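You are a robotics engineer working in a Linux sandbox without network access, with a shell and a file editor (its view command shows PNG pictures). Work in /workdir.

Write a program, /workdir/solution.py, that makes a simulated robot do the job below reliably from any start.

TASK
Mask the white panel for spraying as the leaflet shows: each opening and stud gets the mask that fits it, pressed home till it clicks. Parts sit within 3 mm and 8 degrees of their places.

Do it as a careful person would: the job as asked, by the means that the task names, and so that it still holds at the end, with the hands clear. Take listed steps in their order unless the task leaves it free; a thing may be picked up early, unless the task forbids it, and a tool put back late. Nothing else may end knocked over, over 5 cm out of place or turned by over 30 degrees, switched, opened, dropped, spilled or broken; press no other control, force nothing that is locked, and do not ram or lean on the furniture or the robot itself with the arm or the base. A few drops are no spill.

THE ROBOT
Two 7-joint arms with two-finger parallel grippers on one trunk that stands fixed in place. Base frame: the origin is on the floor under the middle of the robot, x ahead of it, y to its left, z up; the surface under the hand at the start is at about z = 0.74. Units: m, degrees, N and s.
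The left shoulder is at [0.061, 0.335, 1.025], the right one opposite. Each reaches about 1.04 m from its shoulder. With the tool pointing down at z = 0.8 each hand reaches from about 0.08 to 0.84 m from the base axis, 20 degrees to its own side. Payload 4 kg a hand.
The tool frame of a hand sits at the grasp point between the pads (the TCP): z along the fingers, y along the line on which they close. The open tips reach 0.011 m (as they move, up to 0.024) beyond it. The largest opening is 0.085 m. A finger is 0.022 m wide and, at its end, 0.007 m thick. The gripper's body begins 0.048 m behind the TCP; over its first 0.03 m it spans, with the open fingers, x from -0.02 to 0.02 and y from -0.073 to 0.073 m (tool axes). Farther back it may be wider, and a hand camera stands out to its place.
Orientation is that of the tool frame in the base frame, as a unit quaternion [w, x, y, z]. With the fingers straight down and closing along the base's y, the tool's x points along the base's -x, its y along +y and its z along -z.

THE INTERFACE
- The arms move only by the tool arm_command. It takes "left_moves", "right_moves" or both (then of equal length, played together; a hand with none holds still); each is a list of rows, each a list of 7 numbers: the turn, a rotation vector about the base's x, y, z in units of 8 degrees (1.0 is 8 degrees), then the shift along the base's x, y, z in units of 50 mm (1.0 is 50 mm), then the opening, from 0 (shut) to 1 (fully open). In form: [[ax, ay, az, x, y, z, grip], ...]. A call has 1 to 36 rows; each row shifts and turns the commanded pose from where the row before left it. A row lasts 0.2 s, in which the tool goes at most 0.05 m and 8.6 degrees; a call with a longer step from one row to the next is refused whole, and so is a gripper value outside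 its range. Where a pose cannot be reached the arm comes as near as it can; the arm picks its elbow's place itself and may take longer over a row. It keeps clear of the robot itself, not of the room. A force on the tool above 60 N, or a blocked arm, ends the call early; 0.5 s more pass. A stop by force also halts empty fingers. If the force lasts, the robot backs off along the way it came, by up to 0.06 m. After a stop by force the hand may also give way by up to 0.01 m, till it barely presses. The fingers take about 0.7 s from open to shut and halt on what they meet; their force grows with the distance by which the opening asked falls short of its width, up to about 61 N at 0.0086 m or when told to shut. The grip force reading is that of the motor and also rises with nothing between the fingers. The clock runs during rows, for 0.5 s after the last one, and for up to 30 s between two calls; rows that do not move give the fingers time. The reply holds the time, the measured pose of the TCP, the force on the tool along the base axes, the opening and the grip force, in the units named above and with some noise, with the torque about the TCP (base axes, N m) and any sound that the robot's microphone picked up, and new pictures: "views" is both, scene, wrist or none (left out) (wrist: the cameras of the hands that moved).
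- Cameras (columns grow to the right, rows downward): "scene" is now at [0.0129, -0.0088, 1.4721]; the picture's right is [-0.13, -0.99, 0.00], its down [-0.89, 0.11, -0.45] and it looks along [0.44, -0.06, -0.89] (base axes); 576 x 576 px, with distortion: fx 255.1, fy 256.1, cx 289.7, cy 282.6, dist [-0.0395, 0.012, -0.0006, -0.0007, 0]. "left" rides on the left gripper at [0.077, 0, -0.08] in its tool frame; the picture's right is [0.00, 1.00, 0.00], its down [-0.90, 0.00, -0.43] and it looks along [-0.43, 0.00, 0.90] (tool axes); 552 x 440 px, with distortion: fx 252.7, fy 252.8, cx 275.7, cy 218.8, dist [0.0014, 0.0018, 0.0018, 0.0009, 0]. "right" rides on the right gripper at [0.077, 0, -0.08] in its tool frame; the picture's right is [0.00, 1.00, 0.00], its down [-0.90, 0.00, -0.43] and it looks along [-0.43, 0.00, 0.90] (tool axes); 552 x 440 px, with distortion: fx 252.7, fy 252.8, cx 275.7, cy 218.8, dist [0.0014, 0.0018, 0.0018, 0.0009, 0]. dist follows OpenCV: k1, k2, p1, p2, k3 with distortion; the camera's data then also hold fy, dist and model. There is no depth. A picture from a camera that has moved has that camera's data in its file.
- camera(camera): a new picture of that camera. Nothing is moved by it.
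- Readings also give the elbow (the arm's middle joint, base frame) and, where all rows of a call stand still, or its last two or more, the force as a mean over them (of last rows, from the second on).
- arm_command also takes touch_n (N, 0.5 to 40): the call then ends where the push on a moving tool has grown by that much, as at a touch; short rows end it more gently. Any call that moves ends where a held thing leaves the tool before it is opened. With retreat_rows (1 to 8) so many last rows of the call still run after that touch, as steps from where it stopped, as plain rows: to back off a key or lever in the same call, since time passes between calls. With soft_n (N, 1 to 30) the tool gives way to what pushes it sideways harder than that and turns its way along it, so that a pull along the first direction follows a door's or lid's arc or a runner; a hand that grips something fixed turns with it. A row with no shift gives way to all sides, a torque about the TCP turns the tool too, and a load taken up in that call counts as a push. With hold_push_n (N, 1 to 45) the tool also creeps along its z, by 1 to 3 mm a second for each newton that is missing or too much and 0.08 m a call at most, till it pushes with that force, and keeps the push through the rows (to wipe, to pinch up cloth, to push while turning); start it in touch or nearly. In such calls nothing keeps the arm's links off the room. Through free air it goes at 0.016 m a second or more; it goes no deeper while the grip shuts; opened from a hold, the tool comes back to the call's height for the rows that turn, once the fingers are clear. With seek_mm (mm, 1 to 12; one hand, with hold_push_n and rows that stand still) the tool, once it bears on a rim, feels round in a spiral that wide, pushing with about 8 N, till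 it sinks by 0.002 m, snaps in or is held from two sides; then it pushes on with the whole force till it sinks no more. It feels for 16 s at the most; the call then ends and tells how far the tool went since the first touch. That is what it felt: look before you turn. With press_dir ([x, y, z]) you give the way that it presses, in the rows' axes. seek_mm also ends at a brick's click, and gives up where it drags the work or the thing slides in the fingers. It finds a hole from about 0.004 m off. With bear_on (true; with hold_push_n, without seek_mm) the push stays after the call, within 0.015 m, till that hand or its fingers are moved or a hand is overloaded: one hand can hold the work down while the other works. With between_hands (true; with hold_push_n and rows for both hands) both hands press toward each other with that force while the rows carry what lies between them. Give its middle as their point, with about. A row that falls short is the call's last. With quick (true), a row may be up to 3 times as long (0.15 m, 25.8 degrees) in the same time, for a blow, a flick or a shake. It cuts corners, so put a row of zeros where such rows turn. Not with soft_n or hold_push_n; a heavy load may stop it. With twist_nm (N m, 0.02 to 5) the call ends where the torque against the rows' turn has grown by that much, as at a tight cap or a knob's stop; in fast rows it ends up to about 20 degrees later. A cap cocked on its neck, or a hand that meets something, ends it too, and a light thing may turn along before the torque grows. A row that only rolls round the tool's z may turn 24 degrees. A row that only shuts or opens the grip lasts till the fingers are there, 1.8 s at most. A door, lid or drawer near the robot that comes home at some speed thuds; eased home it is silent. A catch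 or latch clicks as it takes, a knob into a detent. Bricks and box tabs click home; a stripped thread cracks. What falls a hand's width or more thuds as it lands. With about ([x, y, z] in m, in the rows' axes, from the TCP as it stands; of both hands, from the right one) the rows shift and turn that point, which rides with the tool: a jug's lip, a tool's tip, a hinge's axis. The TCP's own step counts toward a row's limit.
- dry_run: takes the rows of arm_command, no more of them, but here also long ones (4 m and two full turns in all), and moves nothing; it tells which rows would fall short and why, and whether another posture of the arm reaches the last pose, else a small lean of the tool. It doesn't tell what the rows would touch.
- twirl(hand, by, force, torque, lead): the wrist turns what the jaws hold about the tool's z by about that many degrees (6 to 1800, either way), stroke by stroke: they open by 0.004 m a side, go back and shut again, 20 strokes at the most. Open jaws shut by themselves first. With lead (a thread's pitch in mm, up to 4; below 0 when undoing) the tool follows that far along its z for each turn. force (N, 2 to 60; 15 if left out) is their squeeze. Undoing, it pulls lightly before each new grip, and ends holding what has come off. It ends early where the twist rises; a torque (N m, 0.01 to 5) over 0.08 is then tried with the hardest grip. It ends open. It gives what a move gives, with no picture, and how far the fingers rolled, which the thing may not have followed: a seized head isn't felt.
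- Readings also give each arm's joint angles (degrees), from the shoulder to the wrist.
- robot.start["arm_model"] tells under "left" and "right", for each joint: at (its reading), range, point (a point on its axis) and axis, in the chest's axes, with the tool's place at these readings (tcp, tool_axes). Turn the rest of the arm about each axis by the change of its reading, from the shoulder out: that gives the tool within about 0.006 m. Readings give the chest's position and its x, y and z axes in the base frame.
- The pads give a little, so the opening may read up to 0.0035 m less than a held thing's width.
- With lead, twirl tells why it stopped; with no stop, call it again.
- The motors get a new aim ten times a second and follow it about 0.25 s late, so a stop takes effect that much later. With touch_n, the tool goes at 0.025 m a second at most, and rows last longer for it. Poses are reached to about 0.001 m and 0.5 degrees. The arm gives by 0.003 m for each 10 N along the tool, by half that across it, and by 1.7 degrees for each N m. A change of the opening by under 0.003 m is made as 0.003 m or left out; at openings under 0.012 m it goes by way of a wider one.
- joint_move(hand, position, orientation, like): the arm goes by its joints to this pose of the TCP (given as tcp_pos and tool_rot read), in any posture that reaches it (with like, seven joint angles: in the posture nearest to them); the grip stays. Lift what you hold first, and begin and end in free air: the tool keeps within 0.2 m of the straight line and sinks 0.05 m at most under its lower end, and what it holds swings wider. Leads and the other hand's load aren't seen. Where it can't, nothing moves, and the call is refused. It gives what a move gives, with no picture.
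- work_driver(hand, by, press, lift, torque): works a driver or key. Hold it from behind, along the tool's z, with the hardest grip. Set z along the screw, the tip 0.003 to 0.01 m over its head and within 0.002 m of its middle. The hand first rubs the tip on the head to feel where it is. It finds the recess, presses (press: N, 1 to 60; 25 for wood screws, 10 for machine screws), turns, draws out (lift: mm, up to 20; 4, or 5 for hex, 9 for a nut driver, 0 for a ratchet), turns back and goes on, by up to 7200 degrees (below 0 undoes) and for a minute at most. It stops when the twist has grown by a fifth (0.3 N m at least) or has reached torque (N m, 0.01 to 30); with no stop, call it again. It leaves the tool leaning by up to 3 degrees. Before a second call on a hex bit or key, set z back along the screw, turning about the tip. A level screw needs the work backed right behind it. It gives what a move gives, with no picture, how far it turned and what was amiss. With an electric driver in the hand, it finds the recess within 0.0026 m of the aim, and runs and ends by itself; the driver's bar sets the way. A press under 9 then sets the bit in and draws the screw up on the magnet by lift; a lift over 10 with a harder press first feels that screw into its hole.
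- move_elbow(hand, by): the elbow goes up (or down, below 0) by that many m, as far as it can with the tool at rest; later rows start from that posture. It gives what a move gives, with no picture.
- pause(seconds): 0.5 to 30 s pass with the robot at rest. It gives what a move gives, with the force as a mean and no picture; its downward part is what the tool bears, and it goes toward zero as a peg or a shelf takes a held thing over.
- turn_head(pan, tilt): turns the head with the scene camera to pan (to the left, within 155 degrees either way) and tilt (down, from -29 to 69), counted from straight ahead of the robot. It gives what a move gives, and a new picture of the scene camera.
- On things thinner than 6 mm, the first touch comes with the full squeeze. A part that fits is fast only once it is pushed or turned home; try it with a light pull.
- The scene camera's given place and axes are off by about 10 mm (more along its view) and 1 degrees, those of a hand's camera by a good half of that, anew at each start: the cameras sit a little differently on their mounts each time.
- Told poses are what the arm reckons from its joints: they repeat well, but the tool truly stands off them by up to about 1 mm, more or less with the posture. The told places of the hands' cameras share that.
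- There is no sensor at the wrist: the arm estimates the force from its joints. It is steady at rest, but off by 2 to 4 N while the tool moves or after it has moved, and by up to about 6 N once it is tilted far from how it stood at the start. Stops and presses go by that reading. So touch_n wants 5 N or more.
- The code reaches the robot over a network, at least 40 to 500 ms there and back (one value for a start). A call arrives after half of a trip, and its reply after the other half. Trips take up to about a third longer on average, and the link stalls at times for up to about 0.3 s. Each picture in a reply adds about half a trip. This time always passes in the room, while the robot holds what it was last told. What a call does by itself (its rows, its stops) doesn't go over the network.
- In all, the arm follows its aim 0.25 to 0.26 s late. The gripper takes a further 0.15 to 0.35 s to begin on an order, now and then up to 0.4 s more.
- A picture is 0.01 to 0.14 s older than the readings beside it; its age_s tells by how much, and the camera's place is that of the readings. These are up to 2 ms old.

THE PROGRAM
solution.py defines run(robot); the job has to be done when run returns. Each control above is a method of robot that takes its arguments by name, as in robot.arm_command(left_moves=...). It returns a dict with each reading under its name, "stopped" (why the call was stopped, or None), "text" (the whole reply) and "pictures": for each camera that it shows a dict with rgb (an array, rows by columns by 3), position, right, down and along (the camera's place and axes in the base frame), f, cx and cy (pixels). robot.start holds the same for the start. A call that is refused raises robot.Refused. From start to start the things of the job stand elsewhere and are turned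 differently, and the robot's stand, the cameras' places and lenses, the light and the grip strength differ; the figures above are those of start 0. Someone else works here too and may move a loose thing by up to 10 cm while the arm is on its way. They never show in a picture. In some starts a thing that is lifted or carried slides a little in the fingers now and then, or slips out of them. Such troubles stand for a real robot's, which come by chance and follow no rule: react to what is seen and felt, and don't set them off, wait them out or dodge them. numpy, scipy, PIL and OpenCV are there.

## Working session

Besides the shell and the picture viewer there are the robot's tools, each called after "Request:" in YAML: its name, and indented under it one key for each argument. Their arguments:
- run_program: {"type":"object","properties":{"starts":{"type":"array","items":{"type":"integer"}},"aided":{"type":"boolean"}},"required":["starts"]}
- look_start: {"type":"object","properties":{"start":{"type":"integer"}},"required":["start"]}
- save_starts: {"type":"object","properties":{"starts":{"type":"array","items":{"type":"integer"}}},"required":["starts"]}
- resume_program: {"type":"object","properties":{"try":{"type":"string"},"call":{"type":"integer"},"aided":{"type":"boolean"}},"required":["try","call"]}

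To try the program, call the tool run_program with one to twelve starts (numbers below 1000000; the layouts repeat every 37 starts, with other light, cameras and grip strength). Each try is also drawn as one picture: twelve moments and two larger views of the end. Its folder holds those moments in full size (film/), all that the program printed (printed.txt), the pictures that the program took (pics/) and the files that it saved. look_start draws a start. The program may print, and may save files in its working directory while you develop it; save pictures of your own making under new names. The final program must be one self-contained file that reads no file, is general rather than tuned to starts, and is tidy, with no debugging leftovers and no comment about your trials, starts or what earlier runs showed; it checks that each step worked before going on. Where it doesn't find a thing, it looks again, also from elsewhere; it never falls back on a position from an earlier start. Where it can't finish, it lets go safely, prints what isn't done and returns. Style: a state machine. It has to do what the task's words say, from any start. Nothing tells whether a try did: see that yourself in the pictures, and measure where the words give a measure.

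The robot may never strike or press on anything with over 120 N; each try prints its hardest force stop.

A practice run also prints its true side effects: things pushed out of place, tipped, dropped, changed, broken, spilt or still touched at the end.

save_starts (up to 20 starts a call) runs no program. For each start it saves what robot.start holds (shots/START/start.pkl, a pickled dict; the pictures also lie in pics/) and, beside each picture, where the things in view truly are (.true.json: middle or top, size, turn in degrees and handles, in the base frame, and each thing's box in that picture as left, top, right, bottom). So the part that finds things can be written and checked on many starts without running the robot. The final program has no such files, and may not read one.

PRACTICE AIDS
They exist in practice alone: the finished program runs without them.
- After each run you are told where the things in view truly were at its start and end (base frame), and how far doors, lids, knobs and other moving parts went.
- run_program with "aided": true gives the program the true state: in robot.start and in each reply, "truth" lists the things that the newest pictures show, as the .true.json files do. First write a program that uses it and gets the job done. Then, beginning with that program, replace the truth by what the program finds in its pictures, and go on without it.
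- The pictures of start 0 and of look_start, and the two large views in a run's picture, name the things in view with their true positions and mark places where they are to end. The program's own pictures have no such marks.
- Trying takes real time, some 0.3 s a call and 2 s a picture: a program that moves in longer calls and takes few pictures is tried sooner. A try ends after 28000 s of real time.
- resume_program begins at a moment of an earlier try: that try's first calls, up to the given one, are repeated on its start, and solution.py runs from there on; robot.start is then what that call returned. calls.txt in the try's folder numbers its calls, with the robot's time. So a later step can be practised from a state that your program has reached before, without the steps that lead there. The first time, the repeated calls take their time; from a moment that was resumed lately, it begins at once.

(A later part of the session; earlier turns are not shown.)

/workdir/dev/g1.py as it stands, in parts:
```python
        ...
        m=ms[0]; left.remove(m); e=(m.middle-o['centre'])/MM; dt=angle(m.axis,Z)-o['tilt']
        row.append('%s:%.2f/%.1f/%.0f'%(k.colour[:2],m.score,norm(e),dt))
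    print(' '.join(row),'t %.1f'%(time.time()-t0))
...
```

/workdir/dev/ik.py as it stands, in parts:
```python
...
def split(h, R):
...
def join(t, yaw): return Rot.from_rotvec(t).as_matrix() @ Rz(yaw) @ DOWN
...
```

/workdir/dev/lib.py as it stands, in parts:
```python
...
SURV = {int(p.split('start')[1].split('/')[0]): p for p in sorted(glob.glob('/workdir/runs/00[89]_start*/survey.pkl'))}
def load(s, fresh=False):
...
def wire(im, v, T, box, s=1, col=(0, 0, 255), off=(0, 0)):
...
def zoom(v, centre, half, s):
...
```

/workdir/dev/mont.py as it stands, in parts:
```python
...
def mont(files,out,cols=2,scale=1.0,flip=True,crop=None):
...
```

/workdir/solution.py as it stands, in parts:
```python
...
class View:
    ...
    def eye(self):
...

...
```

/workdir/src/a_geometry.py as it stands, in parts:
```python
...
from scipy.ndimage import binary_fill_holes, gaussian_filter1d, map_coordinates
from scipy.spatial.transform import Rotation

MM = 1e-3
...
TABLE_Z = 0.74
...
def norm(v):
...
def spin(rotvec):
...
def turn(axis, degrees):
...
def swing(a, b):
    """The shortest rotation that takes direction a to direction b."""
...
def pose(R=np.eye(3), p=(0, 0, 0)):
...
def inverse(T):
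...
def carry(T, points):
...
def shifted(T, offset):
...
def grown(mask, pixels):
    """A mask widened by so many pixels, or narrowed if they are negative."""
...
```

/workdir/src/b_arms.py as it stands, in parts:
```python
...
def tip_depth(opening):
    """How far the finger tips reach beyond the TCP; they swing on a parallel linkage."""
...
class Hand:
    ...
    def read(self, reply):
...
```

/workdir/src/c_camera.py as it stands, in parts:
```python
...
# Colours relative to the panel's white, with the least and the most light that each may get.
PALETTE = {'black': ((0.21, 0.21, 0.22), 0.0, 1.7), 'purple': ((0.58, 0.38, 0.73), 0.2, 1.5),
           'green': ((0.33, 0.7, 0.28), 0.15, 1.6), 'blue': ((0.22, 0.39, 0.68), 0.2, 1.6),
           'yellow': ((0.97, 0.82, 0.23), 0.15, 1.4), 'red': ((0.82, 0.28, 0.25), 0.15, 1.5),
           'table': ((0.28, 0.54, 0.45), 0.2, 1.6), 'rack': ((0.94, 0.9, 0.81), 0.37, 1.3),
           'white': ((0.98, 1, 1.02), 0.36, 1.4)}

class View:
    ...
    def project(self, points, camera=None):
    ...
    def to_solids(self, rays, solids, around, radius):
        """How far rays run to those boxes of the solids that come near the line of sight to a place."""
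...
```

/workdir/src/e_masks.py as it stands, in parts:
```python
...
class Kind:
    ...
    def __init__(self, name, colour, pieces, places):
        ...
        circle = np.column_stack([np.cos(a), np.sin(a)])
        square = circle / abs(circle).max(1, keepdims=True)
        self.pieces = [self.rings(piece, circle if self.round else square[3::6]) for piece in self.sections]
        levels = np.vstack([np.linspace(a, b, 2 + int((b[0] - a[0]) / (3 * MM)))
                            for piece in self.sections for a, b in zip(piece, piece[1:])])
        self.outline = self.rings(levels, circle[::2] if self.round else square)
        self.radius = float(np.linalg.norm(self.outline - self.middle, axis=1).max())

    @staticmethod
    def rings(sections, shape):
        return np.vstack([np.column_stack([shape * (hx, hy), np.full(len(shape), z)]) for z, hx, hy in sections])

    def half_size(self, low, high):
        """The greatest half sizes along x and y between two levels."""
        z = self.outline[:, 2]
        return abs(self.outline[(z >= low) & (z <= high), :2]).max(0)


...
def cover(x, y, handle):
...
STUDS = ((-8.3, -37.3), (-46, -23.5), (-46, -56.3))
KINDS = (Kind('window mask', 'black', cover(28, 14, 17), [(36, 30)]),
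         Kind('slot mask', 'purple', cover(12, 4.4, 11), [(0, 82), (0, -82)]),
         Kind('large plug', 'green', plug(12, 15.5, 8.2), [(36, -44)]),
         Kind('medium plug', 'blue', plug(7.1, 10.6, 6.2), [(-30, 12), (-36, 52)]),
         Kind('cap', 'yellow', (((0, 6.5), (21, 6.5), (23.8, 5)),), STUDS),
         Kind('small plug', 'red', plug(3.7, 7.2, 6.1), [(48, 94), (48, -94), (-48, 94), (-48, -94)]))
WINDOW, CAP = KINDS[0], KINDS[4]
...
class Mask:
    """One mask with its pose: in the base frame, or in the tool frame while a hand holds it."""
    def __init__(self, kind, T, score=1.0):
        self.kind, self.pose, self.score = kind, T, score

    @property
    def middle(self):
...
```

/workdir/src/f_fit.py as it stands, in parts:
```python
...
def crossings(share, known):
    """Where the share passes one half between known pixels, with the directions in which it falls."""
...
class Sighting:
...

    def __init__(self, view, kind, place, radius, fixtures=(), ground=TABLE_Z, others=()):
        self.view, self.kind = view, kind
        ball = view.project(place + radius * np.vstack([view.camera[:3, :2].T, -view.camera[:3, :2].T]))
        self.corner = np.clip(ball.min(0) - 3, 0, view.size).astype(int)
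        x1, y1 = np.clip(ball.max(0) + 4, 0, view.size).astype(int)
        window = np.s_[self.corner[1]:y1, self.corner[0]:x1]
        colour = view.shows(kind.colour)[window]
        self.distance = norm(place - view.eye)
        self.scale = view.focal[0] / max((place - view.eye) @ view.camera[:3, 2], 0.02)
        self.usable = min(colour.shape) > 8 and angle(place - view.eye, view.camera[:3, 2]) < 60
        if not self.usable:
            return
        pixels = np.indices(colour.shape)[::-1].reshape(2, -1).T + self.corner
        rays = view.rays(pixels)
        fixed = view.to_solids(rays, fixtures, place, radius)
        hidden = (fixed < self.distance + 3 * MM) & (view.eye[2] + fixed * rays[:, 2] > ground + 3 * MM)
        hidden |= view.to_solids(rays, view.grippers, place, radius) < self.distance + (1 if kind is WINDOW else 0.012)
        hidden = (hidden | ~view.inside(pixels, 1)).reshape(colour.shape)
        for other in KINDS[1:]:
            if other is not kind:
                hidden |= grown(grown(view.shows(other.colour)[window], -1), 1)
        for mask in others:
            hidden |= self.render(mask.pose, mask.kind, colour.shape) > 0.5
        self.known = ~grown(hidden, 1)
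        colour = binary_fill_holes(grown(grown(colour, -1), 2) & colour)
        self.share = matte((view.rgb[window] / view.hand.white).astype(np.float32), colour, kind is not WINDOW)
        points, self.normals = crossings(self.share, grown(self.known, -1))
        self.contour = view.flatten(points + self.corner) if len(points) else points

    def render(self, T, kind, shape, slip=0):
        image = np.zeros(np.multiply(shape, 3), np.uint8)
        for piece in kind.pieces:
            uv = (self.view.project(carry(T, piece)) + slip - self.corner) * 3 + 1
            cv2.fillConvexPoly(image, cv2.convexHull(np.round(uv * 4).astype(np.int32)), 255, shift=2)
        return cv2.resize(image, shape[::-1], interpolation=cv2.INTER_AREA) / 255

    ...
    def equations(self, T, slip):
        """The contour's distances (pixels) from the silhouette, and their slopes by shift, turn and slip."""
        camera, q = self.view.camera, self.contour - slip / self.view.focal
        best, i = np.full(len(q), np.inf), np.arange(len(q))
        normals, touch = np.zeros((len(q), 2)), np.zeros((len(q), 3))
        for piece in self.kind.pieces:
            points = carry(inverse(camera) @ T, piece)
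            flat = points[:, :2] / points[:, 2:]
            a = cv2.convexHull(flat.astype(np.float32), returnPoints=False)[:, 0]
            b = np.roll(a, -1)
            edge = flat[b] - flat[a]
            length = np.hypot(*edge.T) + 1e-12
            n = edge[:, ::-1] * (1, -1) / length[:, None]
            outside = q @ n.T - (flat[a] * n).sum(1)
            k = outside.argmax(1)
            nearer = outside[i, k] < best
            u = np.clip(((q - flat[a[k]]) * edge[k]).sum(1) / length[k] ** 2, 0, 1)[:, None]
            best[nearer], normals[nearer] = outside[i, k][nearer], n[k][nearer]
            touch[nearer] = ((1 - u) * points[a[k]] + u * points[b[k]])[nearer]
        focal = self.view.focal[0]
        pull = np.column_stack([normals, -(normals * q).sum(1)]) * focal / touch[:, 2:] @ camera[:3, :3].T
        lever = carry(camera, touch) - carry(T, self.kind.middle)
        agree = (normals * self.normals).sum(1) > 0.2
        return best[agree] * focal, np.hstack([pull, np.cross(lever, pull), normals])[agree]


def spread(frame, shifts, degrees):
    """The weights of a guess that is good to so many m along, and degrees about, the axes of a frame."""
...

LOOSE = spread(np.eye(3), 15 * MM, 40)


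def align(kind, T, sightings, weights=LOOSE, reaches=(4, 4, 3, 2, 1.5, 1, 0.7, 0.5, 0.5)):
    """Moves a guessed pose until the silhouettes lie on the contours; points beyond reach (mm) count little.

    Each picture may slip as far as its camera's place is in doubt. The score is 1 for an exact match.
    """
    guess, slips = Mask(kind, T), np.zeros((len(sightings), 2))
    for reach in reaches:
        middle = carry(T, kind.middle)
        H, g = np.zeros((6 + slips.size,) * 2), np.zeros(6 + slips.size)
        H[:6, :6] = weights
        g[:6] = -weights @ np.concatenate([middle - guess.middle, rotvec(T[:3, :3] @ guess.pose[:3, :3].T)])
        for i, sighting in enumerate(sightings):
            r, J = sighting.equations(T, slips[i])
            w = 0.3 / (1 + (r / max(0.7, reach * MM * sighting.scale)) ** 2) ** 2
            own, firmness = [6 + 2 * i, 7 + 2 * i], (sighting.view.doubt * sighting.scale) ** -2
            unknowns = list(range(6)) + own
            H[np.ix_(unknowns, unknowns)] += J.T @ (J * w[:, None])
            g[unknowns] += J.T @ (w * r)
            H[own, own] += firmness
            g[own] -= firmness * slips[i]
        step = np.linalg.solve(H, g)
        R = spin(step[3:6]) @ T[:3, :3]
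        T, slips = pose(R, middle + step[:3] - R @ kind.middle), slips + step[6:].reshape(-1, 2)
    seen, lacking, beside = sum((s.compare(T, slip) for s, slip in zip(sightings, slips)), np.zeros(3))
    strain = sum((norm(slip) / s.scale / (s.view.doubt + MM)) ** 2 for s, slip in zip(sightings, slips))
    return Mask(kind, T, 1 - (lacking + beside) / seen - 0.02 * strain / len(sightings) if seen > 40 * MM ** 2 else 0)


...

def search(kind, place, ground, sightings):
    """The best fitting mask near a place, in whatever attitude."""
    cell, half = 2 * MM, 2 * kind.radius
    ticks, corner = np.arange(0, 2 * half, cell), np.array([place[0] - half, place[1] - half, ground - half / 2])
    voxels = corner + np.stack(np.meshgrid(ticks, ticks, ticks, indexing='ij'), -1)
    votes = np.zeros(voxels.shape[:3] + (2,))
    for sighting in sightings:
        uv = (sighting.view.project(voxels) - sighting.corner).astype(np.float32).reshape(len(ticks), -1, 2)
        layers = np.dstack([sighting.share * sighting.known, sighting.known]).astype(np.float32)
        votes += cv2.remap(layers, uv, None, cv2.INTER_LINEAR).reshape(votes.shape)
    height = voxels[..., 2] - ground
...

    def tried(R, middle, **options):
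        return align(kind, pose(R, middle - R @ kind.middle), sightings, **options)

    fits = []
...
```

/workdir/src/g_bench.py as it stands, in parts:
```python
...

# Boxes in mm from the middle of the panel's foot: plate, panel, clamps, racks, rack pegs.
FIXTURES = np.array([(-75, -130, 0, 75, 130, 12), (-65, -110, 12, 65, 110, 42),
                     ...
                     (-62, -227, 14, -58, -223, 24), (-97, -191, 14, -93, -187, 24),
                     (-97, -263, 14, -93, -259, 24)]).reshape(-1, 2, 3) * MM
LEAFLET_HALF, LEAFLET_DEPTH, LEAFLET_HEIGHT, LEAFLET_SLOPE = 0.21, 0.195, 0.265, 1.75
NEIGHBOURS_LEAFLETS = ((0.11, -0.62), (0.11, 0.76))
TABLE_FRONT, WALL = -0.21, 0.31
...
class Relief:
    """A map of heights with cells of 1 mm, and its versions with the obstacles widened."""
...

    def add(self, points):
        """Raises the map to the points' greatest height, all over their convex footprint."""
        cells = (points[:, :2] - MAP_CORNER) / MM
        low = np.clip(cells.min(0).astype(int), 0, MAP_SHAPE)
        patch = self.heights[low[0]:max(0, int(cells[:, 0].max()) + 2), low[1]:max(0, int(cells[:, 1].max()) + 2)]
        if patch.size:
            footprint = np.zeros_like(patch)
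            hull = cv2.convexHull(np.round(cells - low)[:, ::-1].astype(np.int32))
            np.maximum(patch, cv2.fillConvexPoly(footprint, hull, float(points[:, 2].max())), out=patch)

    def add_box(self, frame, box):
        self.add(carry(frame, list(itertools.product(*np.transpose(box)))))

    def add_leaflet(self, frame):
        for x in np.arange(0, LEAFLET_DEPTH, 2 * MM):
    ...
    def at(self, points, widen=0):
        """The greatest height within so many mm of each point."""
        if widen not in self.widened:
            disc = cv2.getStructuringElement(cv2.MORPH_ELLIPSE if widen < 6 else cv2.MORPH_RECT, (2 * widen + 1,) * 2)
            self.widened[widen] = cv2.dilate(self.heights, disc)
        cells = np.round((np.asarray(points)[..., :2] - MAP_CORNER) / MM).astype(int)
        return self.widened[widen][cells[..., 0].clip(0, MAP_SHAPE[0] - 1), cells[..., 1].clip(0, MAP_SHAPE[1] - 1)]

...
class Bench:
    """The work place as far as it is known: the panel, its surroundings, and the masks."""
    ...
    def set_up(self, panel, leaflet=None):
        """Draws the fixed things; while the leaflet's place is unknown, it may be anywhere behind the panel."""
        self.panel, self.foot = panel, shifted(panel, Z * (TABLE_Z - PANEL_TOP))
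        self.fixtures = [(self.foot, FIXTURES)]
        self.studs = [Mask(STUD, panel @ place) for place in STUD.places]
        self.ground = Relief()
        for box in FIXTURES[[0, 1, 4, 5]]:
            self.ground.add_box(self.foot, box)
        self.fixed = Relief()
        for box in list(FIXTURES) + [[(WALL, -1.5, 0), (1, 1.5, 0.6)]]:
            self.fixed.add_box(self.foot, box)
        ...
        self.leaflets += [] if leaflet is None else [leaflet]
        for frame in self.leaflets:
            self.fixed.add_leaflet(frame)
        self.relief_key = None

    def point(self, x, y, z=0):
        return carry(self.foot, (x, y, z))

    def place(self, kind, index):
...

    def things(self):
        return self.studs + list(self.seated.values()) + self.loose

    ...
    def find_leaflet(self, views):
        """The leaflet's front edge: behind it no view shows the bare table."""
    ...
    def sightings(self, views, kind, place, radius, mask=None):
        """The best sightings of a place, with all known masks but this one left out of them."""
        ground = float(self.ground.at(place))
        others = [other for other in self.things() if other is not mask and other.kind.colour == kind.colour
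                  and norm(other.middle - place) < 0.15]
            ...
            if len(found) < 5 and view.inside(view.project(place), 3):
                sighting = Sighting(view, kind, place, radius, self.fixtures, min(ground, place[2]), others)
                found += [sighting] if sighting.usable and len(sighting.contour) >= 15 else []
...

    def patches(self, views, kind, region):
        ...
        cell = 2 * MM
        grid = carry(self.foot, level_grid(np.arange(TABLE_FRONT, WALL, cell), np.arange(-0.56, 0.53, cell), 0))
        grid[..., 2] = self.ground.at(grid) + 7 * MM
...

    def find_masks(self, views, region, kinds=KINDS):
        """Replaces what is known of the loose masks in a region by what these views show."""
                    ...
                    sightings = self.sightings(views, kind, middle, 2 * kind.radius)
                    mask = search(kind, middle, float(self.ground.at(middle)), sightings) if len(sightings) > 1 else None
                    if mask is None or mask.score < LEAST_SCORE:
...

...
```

View /tmp/m.png

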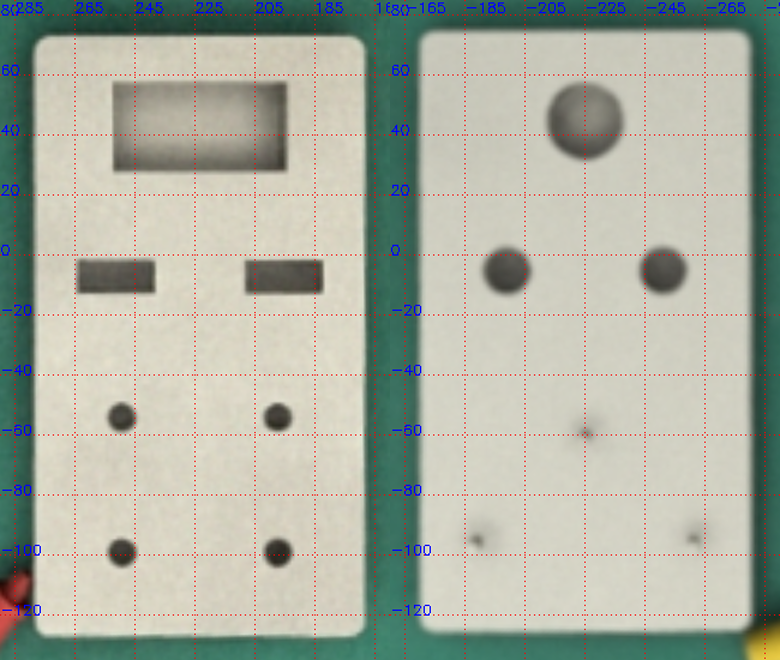

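```bash
cd /workdir; python3 - <<'E'
s=open('src/f_fit.py').read()
s=s.replace("def align(kind, T, sightings, weights=LOOSE, reaches=","""def resting(kind, T, floor):
    \"\"\"How far the mask floats over the floor, and how that changes by shift and turn.\"\"\"
    points = carry(T, kind.outline)
    gaps = points[:, 2] - floor(points)
    share = np.exp((gaps.min() - gaps) / (0.4 * MM))
    lever = share @ points / share.sum() - carry(T, kind.middle)
    return gaps.min(), np.concatenate([Z, np.cross(lever, Z)])


def align(kind, T, sightings, floor=None, weights=LOOSE, reaches=""")
s=s.replace("""        for i, sighting in enumerate(sightings):
            r, J = sighting.equations""","""        if floor:
            height, slope = resting(kind, T, floor)
            w = 1 / ((0.2 * MM) ** 2 + (0.1 * height) ** 2)
            H[:6, :6] += w * np.outer(slope, slope)
            g[:6] -= w * height * slope
        for i, sighting in enumerate(sightings):
            r, J = sighting.equations""")
s=s.replace("""    return Mask(kind, T, 1 - (lacking + beside) / seen - 0.02 * strain / len(sightings) if seen > 40 * MM ** 2 else 0)
""","""    if seen < 40 * MM ** 2:
        return Mask(kind, T, 0)
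    afloat = min(0.1, abs(resting(kind, T, floor)[0]) / 0.05) if floor else 0
    return Mask(kind, T, 1 - (lacking + beside) / seen - 0.02 * strain / len(sightings) - afloat)
""")
s=s.replace("def search(kind, place, ground, sightings):\n    \"\"\"The best fitting mask near a place, in whatever attitude.\"\"\"\n    cell, half = 2 * MM, 2 * kind.radius","def search(kind, place, floor, sightings):\n    \"\"\"The best fitting mask near a place, in whatever attitude.\"\"\"\n    cell, half, ground = 2 * MM, 2 * kind.radius, place[2] - 7 * MM")
s=s.replace("""        return align(kind, pose(R, middle - R @ kind.middle), sightings, **options)
""","""        T = pose(R, middle - R @ kind.middle)
        return align(kind, shifted(T, -Z * np.clip(resting(kind, T, floor)[0], -6 * MM, 6 * MM)), sightings, floor, **options)
""")
open('src/f_fit.py','w').write(s)
s=open('src/g_bench.py').read()
s=s.replace('''# Boxes in mm from the middle of the panel's foot: plate, panel, clamps, racks, rack pegs.''','''# In mm from the middle of the panel's foot: plate, panel, clamps, racks, rack pegs, the neighbour's nozzle stand.''')
s=s.replace('''(-97, -263, 14, -93, -259, 24)]).reshape(-1, 2, 3) * MM
''','''(-97, -263, 14, -93, -259, 24), (5, -510, 0, 45, -412, 40)]).reshape(-1, 2, 3) * MM
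POCKETS = ((45, 225, 15, 29), (-5, 197, 6, 13), (-5, 253, 6, 13), (45, -225, 12, 12), (-5, -199, 7, 7),
           (-5, -251, 7, 7), (-52, 199, 4, 4), (-52, 251, 4, 4), (-97, 199, 4, 4), (-97, 251, 4, 4))
''')
s=s.replace('''    def add(self, points):
        """Raises the map to the points' greatest height, all over their convex footprint."""''','''    def add(self, points, cut=False):
        """Raises the map (or cuts it down) to the points' greatest height, all over their convex footprint."""''')
s=s.replace('''            footprint = np.zeros_like(patch)
            hull = cv2.convexHull(np.round(cells - low)[:, ::-1].astype(np.int32))
            np.maximum(patch, cv2.fillConvexPoly(footprint, hull, float(points[:, 2].max())), out=patch)

    def add_box(self, frame, box):
        self.add(carry(frame, list(itertools.product(*np.transpose(box)))))
''','''            hull = cv2.convexHull(np.round(cells - low)[:, ::-1].astype(np.int32))
            drawn = cv2.fillConvexPoly(patch.copy(), hull, float(points[:, 2].max()))
            patch[:] = drawn if cut else np.maximum(patch, drawn)

    def add_box(self, frame, box, cut=False):
        self.add(carry(frame, list(itertools.product(*np.transpose(box)))), cut)
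''')
s=s.replace('''        """The greatest height within so many mm of each point."""
        if widen not in self.widened:
            disc = cv2.getStructuringElement(cv2.MORPH_ELLIPSE if widen < 6 else cv2.MORPH_RECT, (2 * widen + 1,) * 2)
            self.widened[widen] = cv2.dilate(self.heights, disc)''','''        """The greatest height within so many mm of each point; the least, if they are negative."""
        if widen not in self.widened:
            shape = cv2.MORPH_ELLIPSE if widen < 6 else cv2.MORPH_RECT
            disc = cv2.getStructuringElement(shape, (2 * abs(widen) + 1,) * 2)
            self.widened[widen] = (cv2.dilate if widen > 0 else cv2.erode)(self.heights, disc)''')
s=s.replace('''        self.fixed = Relief()
''','''        self.support = Relief(self.ground.heights)
        for x, y, hx, hy in POCKETS:
            self.support.add_box(self.foot, np.array([(x - hx, y - hy, 3), (x + hx, y + hy, 3)]) * MM, cut=True)
        self.fixed = Relief()
''')
s=s.replace('''    def things(self):''','''    def floor(self, points):
        return self.support.at(points, -2)

    def things(self):''')
s=s.replace("search(kind, middle, float(self.ground.at(middle)), sightings)","search(kind, middle, self.floor, sightings)")
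s=s.replace("np.arange(TABLE_FRONT, WALL, cell)","np.arange(TABLE_FRONT, WALL - 0.02, cell)")
open('src/g_bench.py','w').write(s)
s=open('dev/g1.py').read()
s=s.replace("row.append('%s:%.2f/%.1f/%.0f'%(k.colour[:2],m.score,norm(e),dt))","row.append('%s:%.2f/%.0f,%.0f,%.0f/%.0f'%(k.colour[:3],m.score,*e,dt))")
open('dev/g1.py','w').write(s)
E
python3 dev/g1.py
```

```text
== start 0 leaflet err None []
rejected window mask [30. 30. 49.] 242 0.46
bla:0.93/-2,-0,1/3 pur:0.90/-3,0,1/2 pur:0.89/-1,1,-0/2 gre:0.95/-1,1,-0/1 blu:0.88/-1,1,1/0 blu:0.91/0,1,1/1 yel:0.90/-0,2,1/3 yel:0.86/-1,0,2/-5 yel:0.90/-1,2,0/0 red:0.84/-2,-0,1/3 red:0.84/-3,0,1/-9 red:0.85/-0,1,0/1 red:0.84/-1,1,1/4 t 7.2
== start 4 leaflet err None []
rejected window mask [30. 30. 49.] 239 0.47
bla:0.93/0,0,1/2 pur:0.92/1,1,-0/1 pur:0.90/1,1,0/-5 gre:0.94/-0,1,-0/1 blu:0.89/-0,1,1/2 blu:0.91/0,0,1/1 yel:0.89/-1,1,1/4 yel:0.90/-0,1,1/-2 yel:0.90/-0,1,1/-1 red:0.84/-0,0,0/1 red:0.86/1,1,1/2 red:0.85/0,1,1/3 red:0.85/0,1,1/2 t 7.0
== start 1 leaflet err [0.8 2.9] -0.0
rejected window mask [30. 28. 49.] 226 0.43
bla:0.83/-1,1,2/5 pur:0.87/-2,1,1/6 pur:0.89/-2,1,0/4 gre:0.92/-1,4,-0/1 blu:0.85/-2,2,1/1 blu:0.90/-1,3,1/2 yel:0.87/-1,3,1/-1 yel:0.87/-1,2,1/-5 yel:0.88/-2,3,1/-1 red:0.86/-1,1,1/4 red:0.84/-1,1,0/-1 red:0.84/-1,1,1/2 red:0.87/-1,1,1/2 t 8.3
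== start 10 leaflet err [0.3 0.1] -0.0
rejected window mask [30. 30. 49.] 240 0.45
rejected cap [ -96. -518.    7.] 23 0.33
bla:0.94/0,-1,1/1 pur:0.89/0,-0,1/-1 pur:0.89/-1,-0,-0/2 gre:0.91/-1,0,-0/2 blu:0.89/-1,-1,1/1 blu:0.90/-2,1,1/1 yel:0.89/-2,0,-0/1 yel:0.87/-2,0,1/-3 yel:0.84/-2,0,1/-3 red:0.87/-1,-0,0/0 red:0.87/-2,1,0/1 red:0.83/-1,-0,0/1 red:0.87/-1,-1,1/3 t 7.7
EXTRA cap [ -93. -504.   13.] 0.71 51
EXTRA cap [ -83. -488.    8.] 0.72 23
EXTRA cap [ -80. -476.   10.] 0.71 57
== start 14 leaflet err [ 1.  -0.3] -0.0
rejected window mask [30. 30. 49.] 227 0.43
bla:0.96/-0,-1,1/1 pur:0.90/-1,-1,1/-1 pur:0.88/-1,-1,-0/1 gre:0.92/-2,1,-0/1 blu:0.87/-1,1,1/2 blu:0.86/-1,0,2/4 yel:0.71/-0,-1,1/-3 yel:0.87/-1,-1,0/0 yel:0.84/-1,-0,2/8 red:0.85/-1,-1,0/-2 red:0.87/-0,-0,1/2 red:0.86/-1,0,0/-2 red:0.84/-2,-0,1/2 t 7.9
== start 15 leaflet err [4.2 1.1] 0.2
rejected window mask [30. 30. 49.] 204 0.39
bla:0.94/-1,-0,0/0 pur:0.89/0,0,-1/-1 pur:0.88/-0,-0,0/1 gre:0.92/1,1,-0/1 blu:0.84/1,-1,1/-0 yel:0.86/2,-0,1/-2 yel:0.80/1,-1,1/-1 yel:0.77/1,-1,1/-1 red:0.85/-0,0,0/-0 red:0.87/1,0,-0/-0 red:0.83/1,-1,-0/-0 red:0.86/-1,0,0/-0 blu:0.82/0,1,1/3 t 8.1
== start 16 leaflet err [ 1.7 -1.8] 0.1
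rejected window mask [28. 28. 49.] 207 0.41
bla:0.93/0,-1,0/2 pur:0.88/1,-1,-0/1 pur:0.89/1,-1,-1/-0 gre:0.94/1,-1,-0/1 blu:0.89/1,-2,1/1 blu:0.90/1,-1,1/0 yel:0.87/1,-1,0/0 yel:0.85/1,-1,1/-2 yel:0.80/1,-2,0/3 red:0.86/0,-1,0/1 red:0.83/0,-1,1/2 red:0.80/1,-2,0/-2 red:0.84/0,-1,0/0 t 7.8
== start 2 leaflet err [3.  0.3] 0.3
rejected window mask [30. 30. 49.] 250 0.51
bla:0.81/-1,-1,1/4 pur:0.89/-2,-2,7/-5 pur:0.90/-1,1,-0/-1 gre:0.94/1,0,-0/0 blu:0.91/-0,-0,1/-0 blu:0.90/1,-0,1/1 yel:0.89/1,0,1/-0 yel:0.87/2,1,1/-2 yel:0.88/1,1,1/-0 red:0.86/-1,0,1/4 red:0.89/1,-0,1/1 red:0.88/-1,-1,0/1 red:0.89/-1,-1,0/0 t 6.5
== start 3 leaflet err [0.4 0.4] -0.1
rejected window mask [30. 28. 49.] 238 0.45
bla:0.72/-1,-1,1/2 pur:0.89/1,-0,0/5 pur:0.89/0,-1,2/0 gre:0.92/-0,1,-0/2 blu:0.90/-1,1,1/3 blu:0.88/-1,1,1/1 yel:0.88/-1,1,2/12 yel:0.89/-1,1,1/-3 yel:0.86/-1,1,1/-2 red:0.82/-0,1,1/4 red:0.83/-1,-0,1/2 red:0.88/-1,1,1/4 red:0.84/1,-1,2/6 t 8.0
== start 5 leaflet err [1.3 2.2] 0.3
rejected window mask [30. 28. 49.] 232 0.43
bla:0.93/-2,0,2/5 pur:0.88/-1,-1,1/-3 pur:0.87/-2,0,0/4 gre:0.94/0,0,-0/1 blu:0.88/-1,-0,2/4 blu:0.87/-0,0,2/4 yel:0.90/1,1,1/-4 yel:0.86/0,0,2/-7 yel:0.83/1,1,1/4 red:0.86/-2,-1,1/2 red:0.86/0,-0,1/3 red:0.83/-1,-1,2/6 red:0.85/-1,0,1/2 t 8.9
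== start 6 leaflet err [1.9 1.5] -0.0
rejected window mask [30. 28. 49.] 231 0.45
bla:0.94/-1,1,0/1 pur:0.88/0,-0,1/-5 pur:0.91/0,1,0/-0 gre:0.94/-0,1,0/1 blu:0.88/0,1,1/-0 blu:0.87/0,2,1/3 yel:0.79/0,2,1/-4 yel:0.90/0,1,1/-1 yel:0.84/0,1,1/-1 red:0.83/1,0,0/-1 red:0.85/0,0,1/1 red:0.83/1,1,1/1 red:0.81/-0,1,1/1 t 7.8
== start 8 leaflet err [ 2.3 -0.8] 0.2
rejected window mask [30. 28. 49.] 226 0.45
bla:0.92/-1,-1,0/1 pur:0.90/0,-1,-0/1 pur:0.89/-0,0,0/1 gre:0.95/-0,-1,0/-0 blu:0.88/-0,-1,0/-0 blu:0.89/1,-1,1/1 yel:0.89/-0,-1,0/-0 yel:0.88/-0,-0,0/0 yel:0.86/1,-1,0/0 red:0.82/-0,-0,0/1 red:0.83/0,1,-1/0 red:0.80/1,0,0/0 red:0.85/-0,0,0/1 t 8.0
```

```bash
cd /workdir; python3 - <<'E'
s=open('src/a_geometry.py').read()
s=s.replace("from scipy.spatial.transform import Rotation","from scipy.spatial import ConvexHull\nfrom scipy.spatial.transform import Rotation")
open('src/a_geometry.py','w').write(s)
s=open('src/e_masks.py').read()
s=s.replace('''.max())

    @staticmethod''','''.max())
        self.facets = ConvexHull(self.outline - self.middle).equations

    @staticmethod''')
s=s.replace('''    def half_size(''','''    def laid_flat(self, R):
        """The orientation in which the mask comes to lie when it is let go at R on level ground."""
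        for _ in range(2):
            under = self.facets[np.argmax(self.facets[:, :3] @ -R[2] / -self.facets[:, 3]), :3]
            R = swing(R @ under, -Z) @ R
        return R

    def half_size(''')
s=s.replace("        self.kind, self.pose, self.score = kind, T, score\n","        self.kind, self.pose, self.score = kind, T, score\n        self.flat = False\n")
open('src/e_masks.py','w').write(s)
s=open('src/f_fit.py').read()
s=s.replace("LOOSE = spread(np.eye(3), 15 * MM, 40)\n","LOOSE = spread(np.eye(3), 15 * MM, 40)\nLYING_FLAT = spread(np.eye(3), 15 * MM, (0.1, 0.1, 40))\n")
a=s.index("    def tried(R, middle")
s=s[:a]+'''    def tried(R, middle, flat, **options):
        R = kind.laid_flat(R) if flat else R
        T = pose(R, middle - R @ kind.middle)
        T = shifted(T, -Z * np.clip(resting(kind, T, floor)[0], -8 * MM, 8 * MM))
        mask = align(kind, T, sightings, floor, LYING_FLAT if flat else LOOSE, **options)
        mask.flat = flat
        return mask

    def best_of(masks):
        return max(masks, key=lambda mask: mask.score + 0.02 * mask.flat)

    fits = []
    for _, R, middle in seeds[:30]:
        fits.append(tried(R, middle, False, reaches=(4, 4, 3, 2, 1.5)))
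        if len(fits) >= 6 and not 0.55 < best_of(fits).score < 0.86:
            break
    best = best_of(fits)
    twists = [np.eye(3), turn(X, 180)] + ([] if kind.round else [turn(X, 90), turn(Y, 90), turn(X, -90), turn(Y, -90), turn(Z, 90)])
    return best_of([tried(best.pose[:3, :3] @ twist, best.middle, flat) for twist in twists for flat in (False, True)])
'''
s=s.replace("def __init__(self, view, kind, place, radius, fixtures=(), ground=TABLE_Z, others=()):\n        self.view, self.kind = view, kind\n","def __init__(self, view, kind, place, radius, bench, others=()):\n        self.view, self.kind, self.ground = view, kind, bench.ground\n")
s=s.replace("view.to_solids(rays, fixtures, place, radius)\n","view.to_solids(rays, bench.fixtures, place, radius)\n        ground = min(self.ground.at(place), place[2])\n")
s=s.replace('''    def render(self, T''','''    def above_ground(self, T, piece):
        """A piece's corners, with those that are sunk in a hole brought up to its rim."""
        points = carry(T, piece)
        points[:, 2] = np.maximum(points[:, 2], self.ground.at(points, -3))
        return points

    def render(self, T''')
s=s.replace("self.view.project(carry(T, piece)) + slip","self.view.project(self.above_ground(T, piece)) + slip").replace("points = carry(inverse(camera) @ T, piece)","points = carry(inverse(camera), self.above_ground(T, piece))")
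open('src/f_fit.py','w').write(s)
s=open('src/g_bench.py').read()
s=s.replace("        ground = float(self.ground.at(place))\n        others","        others").replace("radius, self.fixtures, min(ground, place[2]), others)","radius, self, others)")
open('src/g_bench.py','w').write(s)
open('dev/lib.py','a').write('''
def overlay(m, S, size=280, pad=0.006):
    ims = []
    for s in S:
        half = max(8, int(s.scale * (m.kind.radius + pad))); z = size / half / 2
        im, u = zoom(s.view, m.middle, half, z)
        for p in m.kind.pieces:
            uv = (s.view.project(carry(m.pose, p)) - u + 0.5) * z - 0.5
            cv2.polylines(im, [cv2.convexHull(np.round(uv * 8).astype(np.int32))], True, (255, 255, 255), 1, cv2.LINE_AA, 3)
        pts, _ = crossings(s.share, grown(s.known, -1))
        for q in ((pts + s.corner - u + 0.5) * z - 0.5): cv2.circle(im, tuple(np.round(q).astype(int)), 1, (255, 255, 0), -1)
        for q in ((np.argwhere(~s.known)[:, ::-1] + s.corner - u + 0.5) * z - 0.5)[::2]: cv2.circle(im, tuple(np.round(q).astype(int)), 0, (0, 0, 255), -1)
        ims.append(im)
    return ims
''')
E
cat > dev/g2.py <<'E'
import sys; sys.path.insert(0,'dev')
from lib import *
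ims=[]
for a in sys.argv[1:]:
    s,ki=map(int,a.split(','))
    views,panel,h,t=load(s); b=Bench(panel); b.set_up(panel,b.find_leaflet(views))
    b.find_masks(views,lambda p: p[...,0]>0,[KINDS[ki]])
    m=min(b.loose,key=lambda m:m.score); print(s,m.score,m.flat,m.middle,m.pose[2,:3])
    o=overlay(m,b.sightings(views,m.kind,m.middle,2*m.kind.radius,m)); ims+=o+[o[0]*0]*(5-len(o))
mont(ims,'/tmp/m.png',5,1)
E
python3 dev/g2.py 3,0 2,0 2,1 15,4 14,4
```

```text
rejected window mask [30. 28. 49.] 238 0.44
3 0.7177328136535349 True [0.7937 0.3287 0.755 ] [0.0001 0.     1.    ]
rejected window mask [30. 30. 49.] 250 0.5
2 0.8086049119099787 True [0.3961 0.1025 0.755 ] [ 0.0002 -0.0001  1.    ]
2 0.8942754145603152 False [0.6095 0.1944 0.7541] [0.2206 0.9686 0.1144]
15 0.7756209398457633 True [ 0.4903 -0.2411  0.7462] [-0.9659  0.2588  0.    ]
14 0.7741356790150874 True [ 0.6183 -0.2987  0.7559] [-0. -0. -1.]
```

View /tmp/m.png

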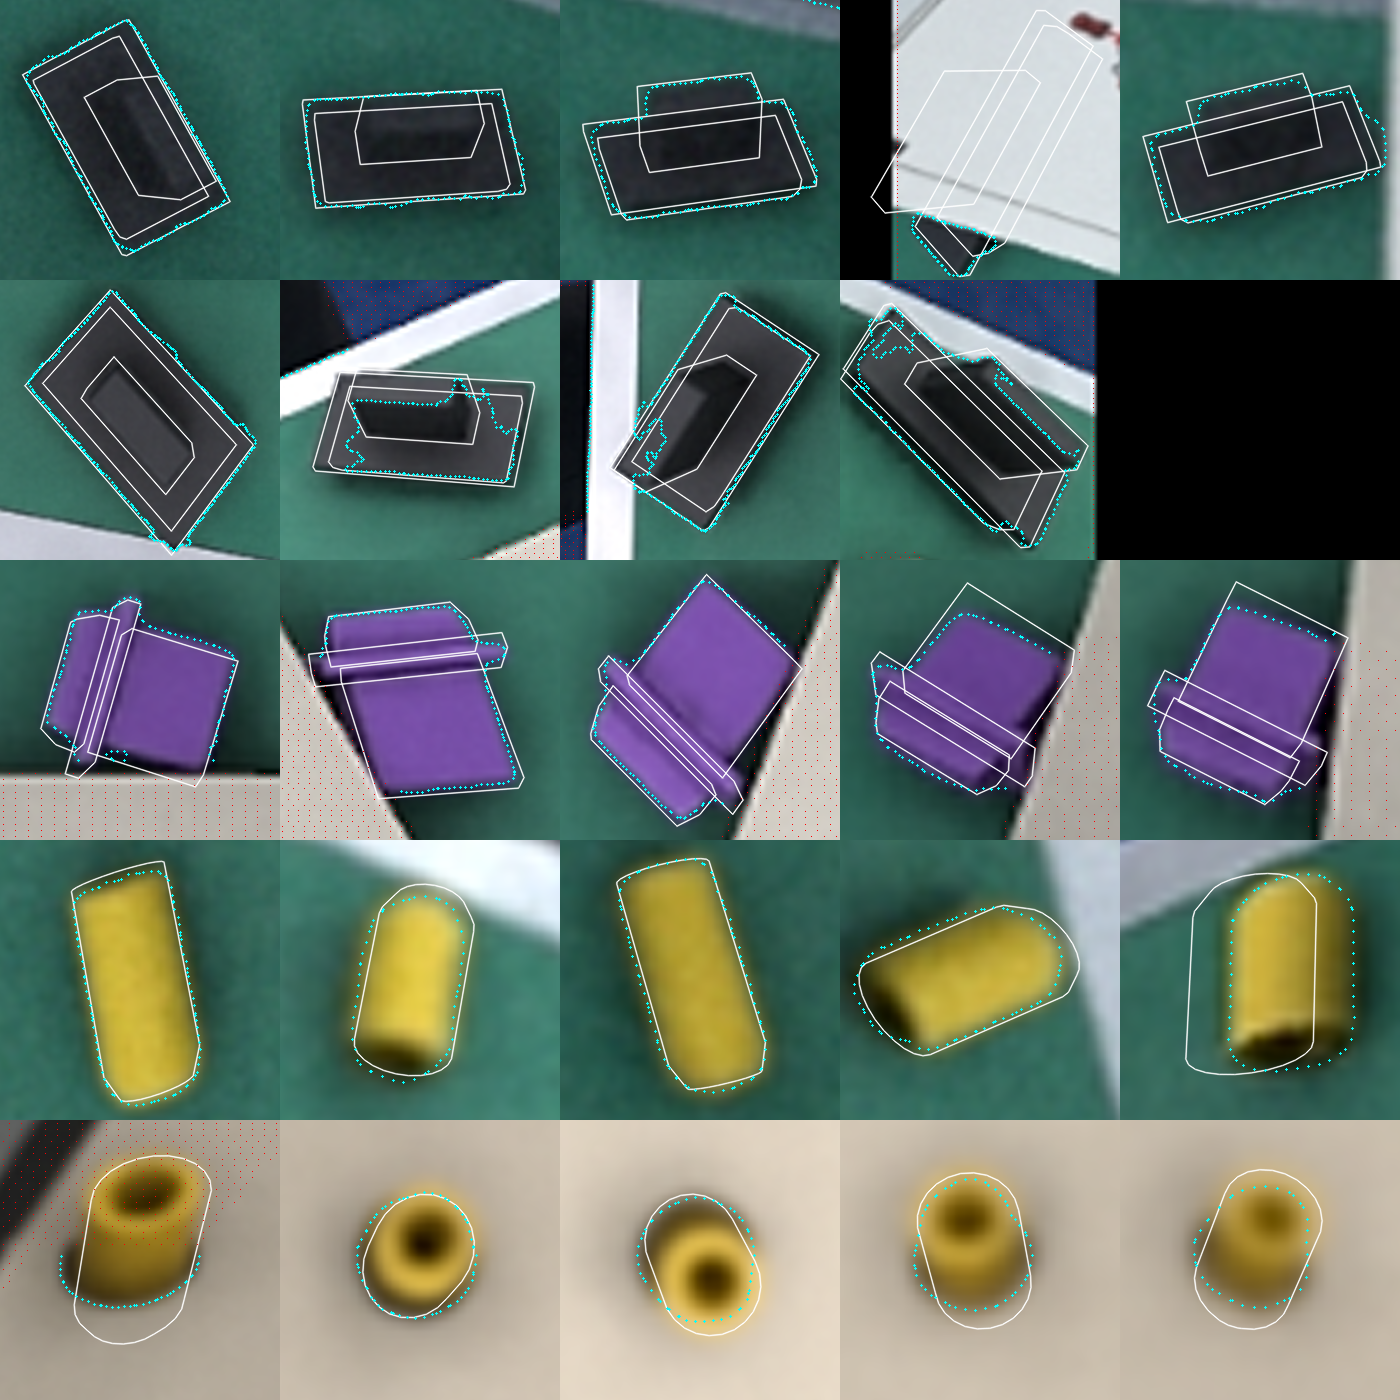

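```bash
cd /workdir; python3 - <<'E'
s=open('src/c_camera.py').read()
s=s.replace("((0.21, 0.21, 0.22), 0.0, 1.7)","((0.21, 0.21, 0.22), 0.0, 2.1)").replace("((0.94, 0.9, 0.81), 0.37, 1.3)","((0.94, 0.9, 0.81), 0.45, 1.3)").replace("((0.98, 1, 1.02), 0.36, 1.4)","((0.98, 1, 1.02), 0.45, 1.4)")
open('src/c_camera.py','w').write(s)
s=open('src/e_masks.py').read()
s=s.replace("cover(28, 14, 17)","cover(28, 14, 15.3)")
open('src/e_masks.py','w').write(s)
s=open('src/g_bench.py').read()
s=s.replace('''            self.fixed.add_leaflet(frame)
''','''            self.fixed.add_leaflet(frame)
        if leaflet is not None:
            sheet = np.array([[(0, -LEAFLET_HALF, -3 * MM), (0.306, LEAFLET_HALF, 0)]])
            self.fixtures.append((leaflet @ pose(spin(-Y * np.arctan(LEAFLET_SLOPE))), sheet))
''')
s=s.replace('''        return self.support.at(points, -2)
''','''        """What each point may rest on; one that seems to lie deep in a wall is taken to be beside it."""
        near = self.support.at(points, -2)
        return np.where(points[:, 2] > near - 3 * MM, near, self.support.at(points, -6))
''')
open('src/g_bench.py','w').write(s)
E
cat > dev/g3.py <<'E'
import sys; sys.path.insert(0,'dev')
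from lib import *
NAME={'window mask':0,'slot mask':1,'large masking plug':2,'medium masking plug':3,'masking cap':4,'small masking plug':5}
for s in (list(map(int,sys.argv[1:])) or SURV):
    views,panel,h,t=load(s); th=things(t)
    b=Bench(panel); b.set_up(panel,b.find_leaflet(views)); b.find_masks(views,lambda p: p[...,0]>0)
    print(s,' '.join('%s%.2f%s'%(m.kind.colour[:3],m.score,'' if m.flat else '*') for m in b.loose))
    row=[]
    for i,v in enumerate(views):
        es=[]
        for m in b.loose:
            o=[o for o in th if o['name'] in NAME and norm(m.middle-o['centre'])<0.01]
            if not o or m.kind is WINDOW: continue
            S=b.sightings([v],m.kind,m.middle,2*m.kind.radius,m)
            if not S: continue
            T=shifted(m.pose,o[0]['centre']-m.middle); v.doubt=1e-5
            f=align(m.kind,T,S,None,spread(np.eye(3),(0.01,0.01,1e-5),0.1)); v.doubt=1.2e-3
            if f.score>0.75: es.append((f.middle-o[0]['centre'])[:2]/MM)
        row.append('%d:(%.1f,%.1f)'%(i,*np.median(es,0)) if es else '')
    print('   ',' '.join(row))
E
python3 dev/g3.py 1 2 3 15 16 10 | grep -v "rejected window"
```

```text
1 bla0.92 pur0.86 pur0.89 gre0.92 blu0.89 blu0.85 yel0.87 yel0.87 yel0.86 red0.83 red0.87 red0.84 red0.85
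    0:(-0.4,1.1) 1:(-1.2,3.3) 2:(-0.5,1.4) 3:(-1.0,3.5) 4:(-1.5,2.0) 5:(-0.4,3.9) 6:(-2.9,0.4) 7:(-2.0,2.8) 8:(-2.5,-2.6) 9:(-3.4,4.0) 10:(-1.7,2.0) 11:(-1.2,2.4)
2 bla0.93 pur0.91 pur0.90 gre0.94 blu0.90 blu0.91 yel0.89 yel0.88 yel0.88 red0.89 red0.89 red0.88 red0.86
    0:(-0.3,-1.3) 1:(-0.2,0.7) 2:(0.1,-0.7) 3:(1.1,1.0) 4:(-0.6,-0.7) 5:(1.3,0.8) 6:(-0.8,0.2) 7:(-0.1,0.8) 8:(-1.2,-1.1) 9:(0.3,1.2) 10:(-2.0,0.4) 11:(0.4,-0.9)
3 bla0.91 pur0.89 pur0.88 gre0.92 blu0.88 blu0.89 yel0.86 yel0.88 yel0.90 red0.82 red0.83 red0.87 red0.84
    0:(0.2,-0.4) 1:(-0.3,1.3) 2:(0.4,-0.9) 3:(-0.1,0.6) 4:(-0.1,0.4) 5:(-0.0,1.2) 6:(-0.7,0.4) 7:(-1.6,0.4) 8:(-0.8,-0.7) 9:(-1.9,1.1) 10:(-0.1,0.3) 11:(-0.8,1.2)
15 bla0.94 pur0.89 pur0.88* gre0.92 blu0.84 blu0.82 yel0.81 yel0.78 yel0.87 red0.83 red0.85 red0.86 red0.87
    0:(-0.6,1.4) 1:(-0.8,-1.1) 2:(-0.6,1.1) 3:(-0.7,-1.2)  5:(0.9,-0.4) 6:(0.6,0.9) 7:(2.5,-1.2) 8:(2.0,3.3) 9:(2.2,-1.7) 10:(0.7,0.4) 11:(2.3,-0.6)
16 bla0.93 pur0.88 pur0.89 gre0.94 blu0.90 blu0.89 yel0.86 yel0.87 yel0.78 red0.84 red0.87 red0.83 red0.80
    0:(0.3,-2.2) 1:(0.6,-1.9) 2:(-0.1,-1.3) 3:(0.4,-2.0) 4:(0.3,-2.2)  6:(1.5,-0.3) 7:(0.1,-0.9) 8:(1.7,2.2) 9:(0.6,-0.7) 10:(0.0,-1.1) 11:(0.4,-1.3)
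rejected cap [ -96. -518.    7.] 23 0.41
10 bla0.94 pur0.88 pur0.89 gre0.91 blu0.90 blu0.89 yel0.87 yel0.71* yel0.73 yel0.73* yel0.83 yel0.88* red0.83 red0.87 red0.87 red0.87
    0:(-2.1,-1.2) 1:(-1.4,0.2) 2:(-1.4,-0.5) 3:(-1.4,0.4)  5:(-1.9,0.3) 6:(-1.0,-1.8) 7:(-2.6,0.6) 8:(1.1,-2.4) 9:(-2.7,1.8) 10:(-1.6,-0.3) 11:(-1.6,0.1)
```

```bash
cd /workdir; cat > dev/k1.py <<'E'
import sys; sys.path.insert(0,'dev')
from lib import *
ims=[]
for s,i in ((2,6),(3,7),(8,2)):
    views,panel,h,t=load(s); v=views[i]
    op=0.085
    for sg in (1,-1):
        im,u=zoom(v,carry(v.tool,(0,sg*0.05,-0.005)),60,4.5)
        im=(255*(im/255)**0.6).astype(np.uint8)
        tip=tip_depth(op)
        wire(im,v,v.tool,(-0.011,sg*0.0425,tip-0.0375,0.011,sg*0.0495,tip),4.5,off=u)
        ims.append(im)
mont(ims[::2]+ims[1::2],'/tmp/m.png',3,1)
print(tip)
E
python3 dev/k1.py
```

```text
0.01101420225336363
```

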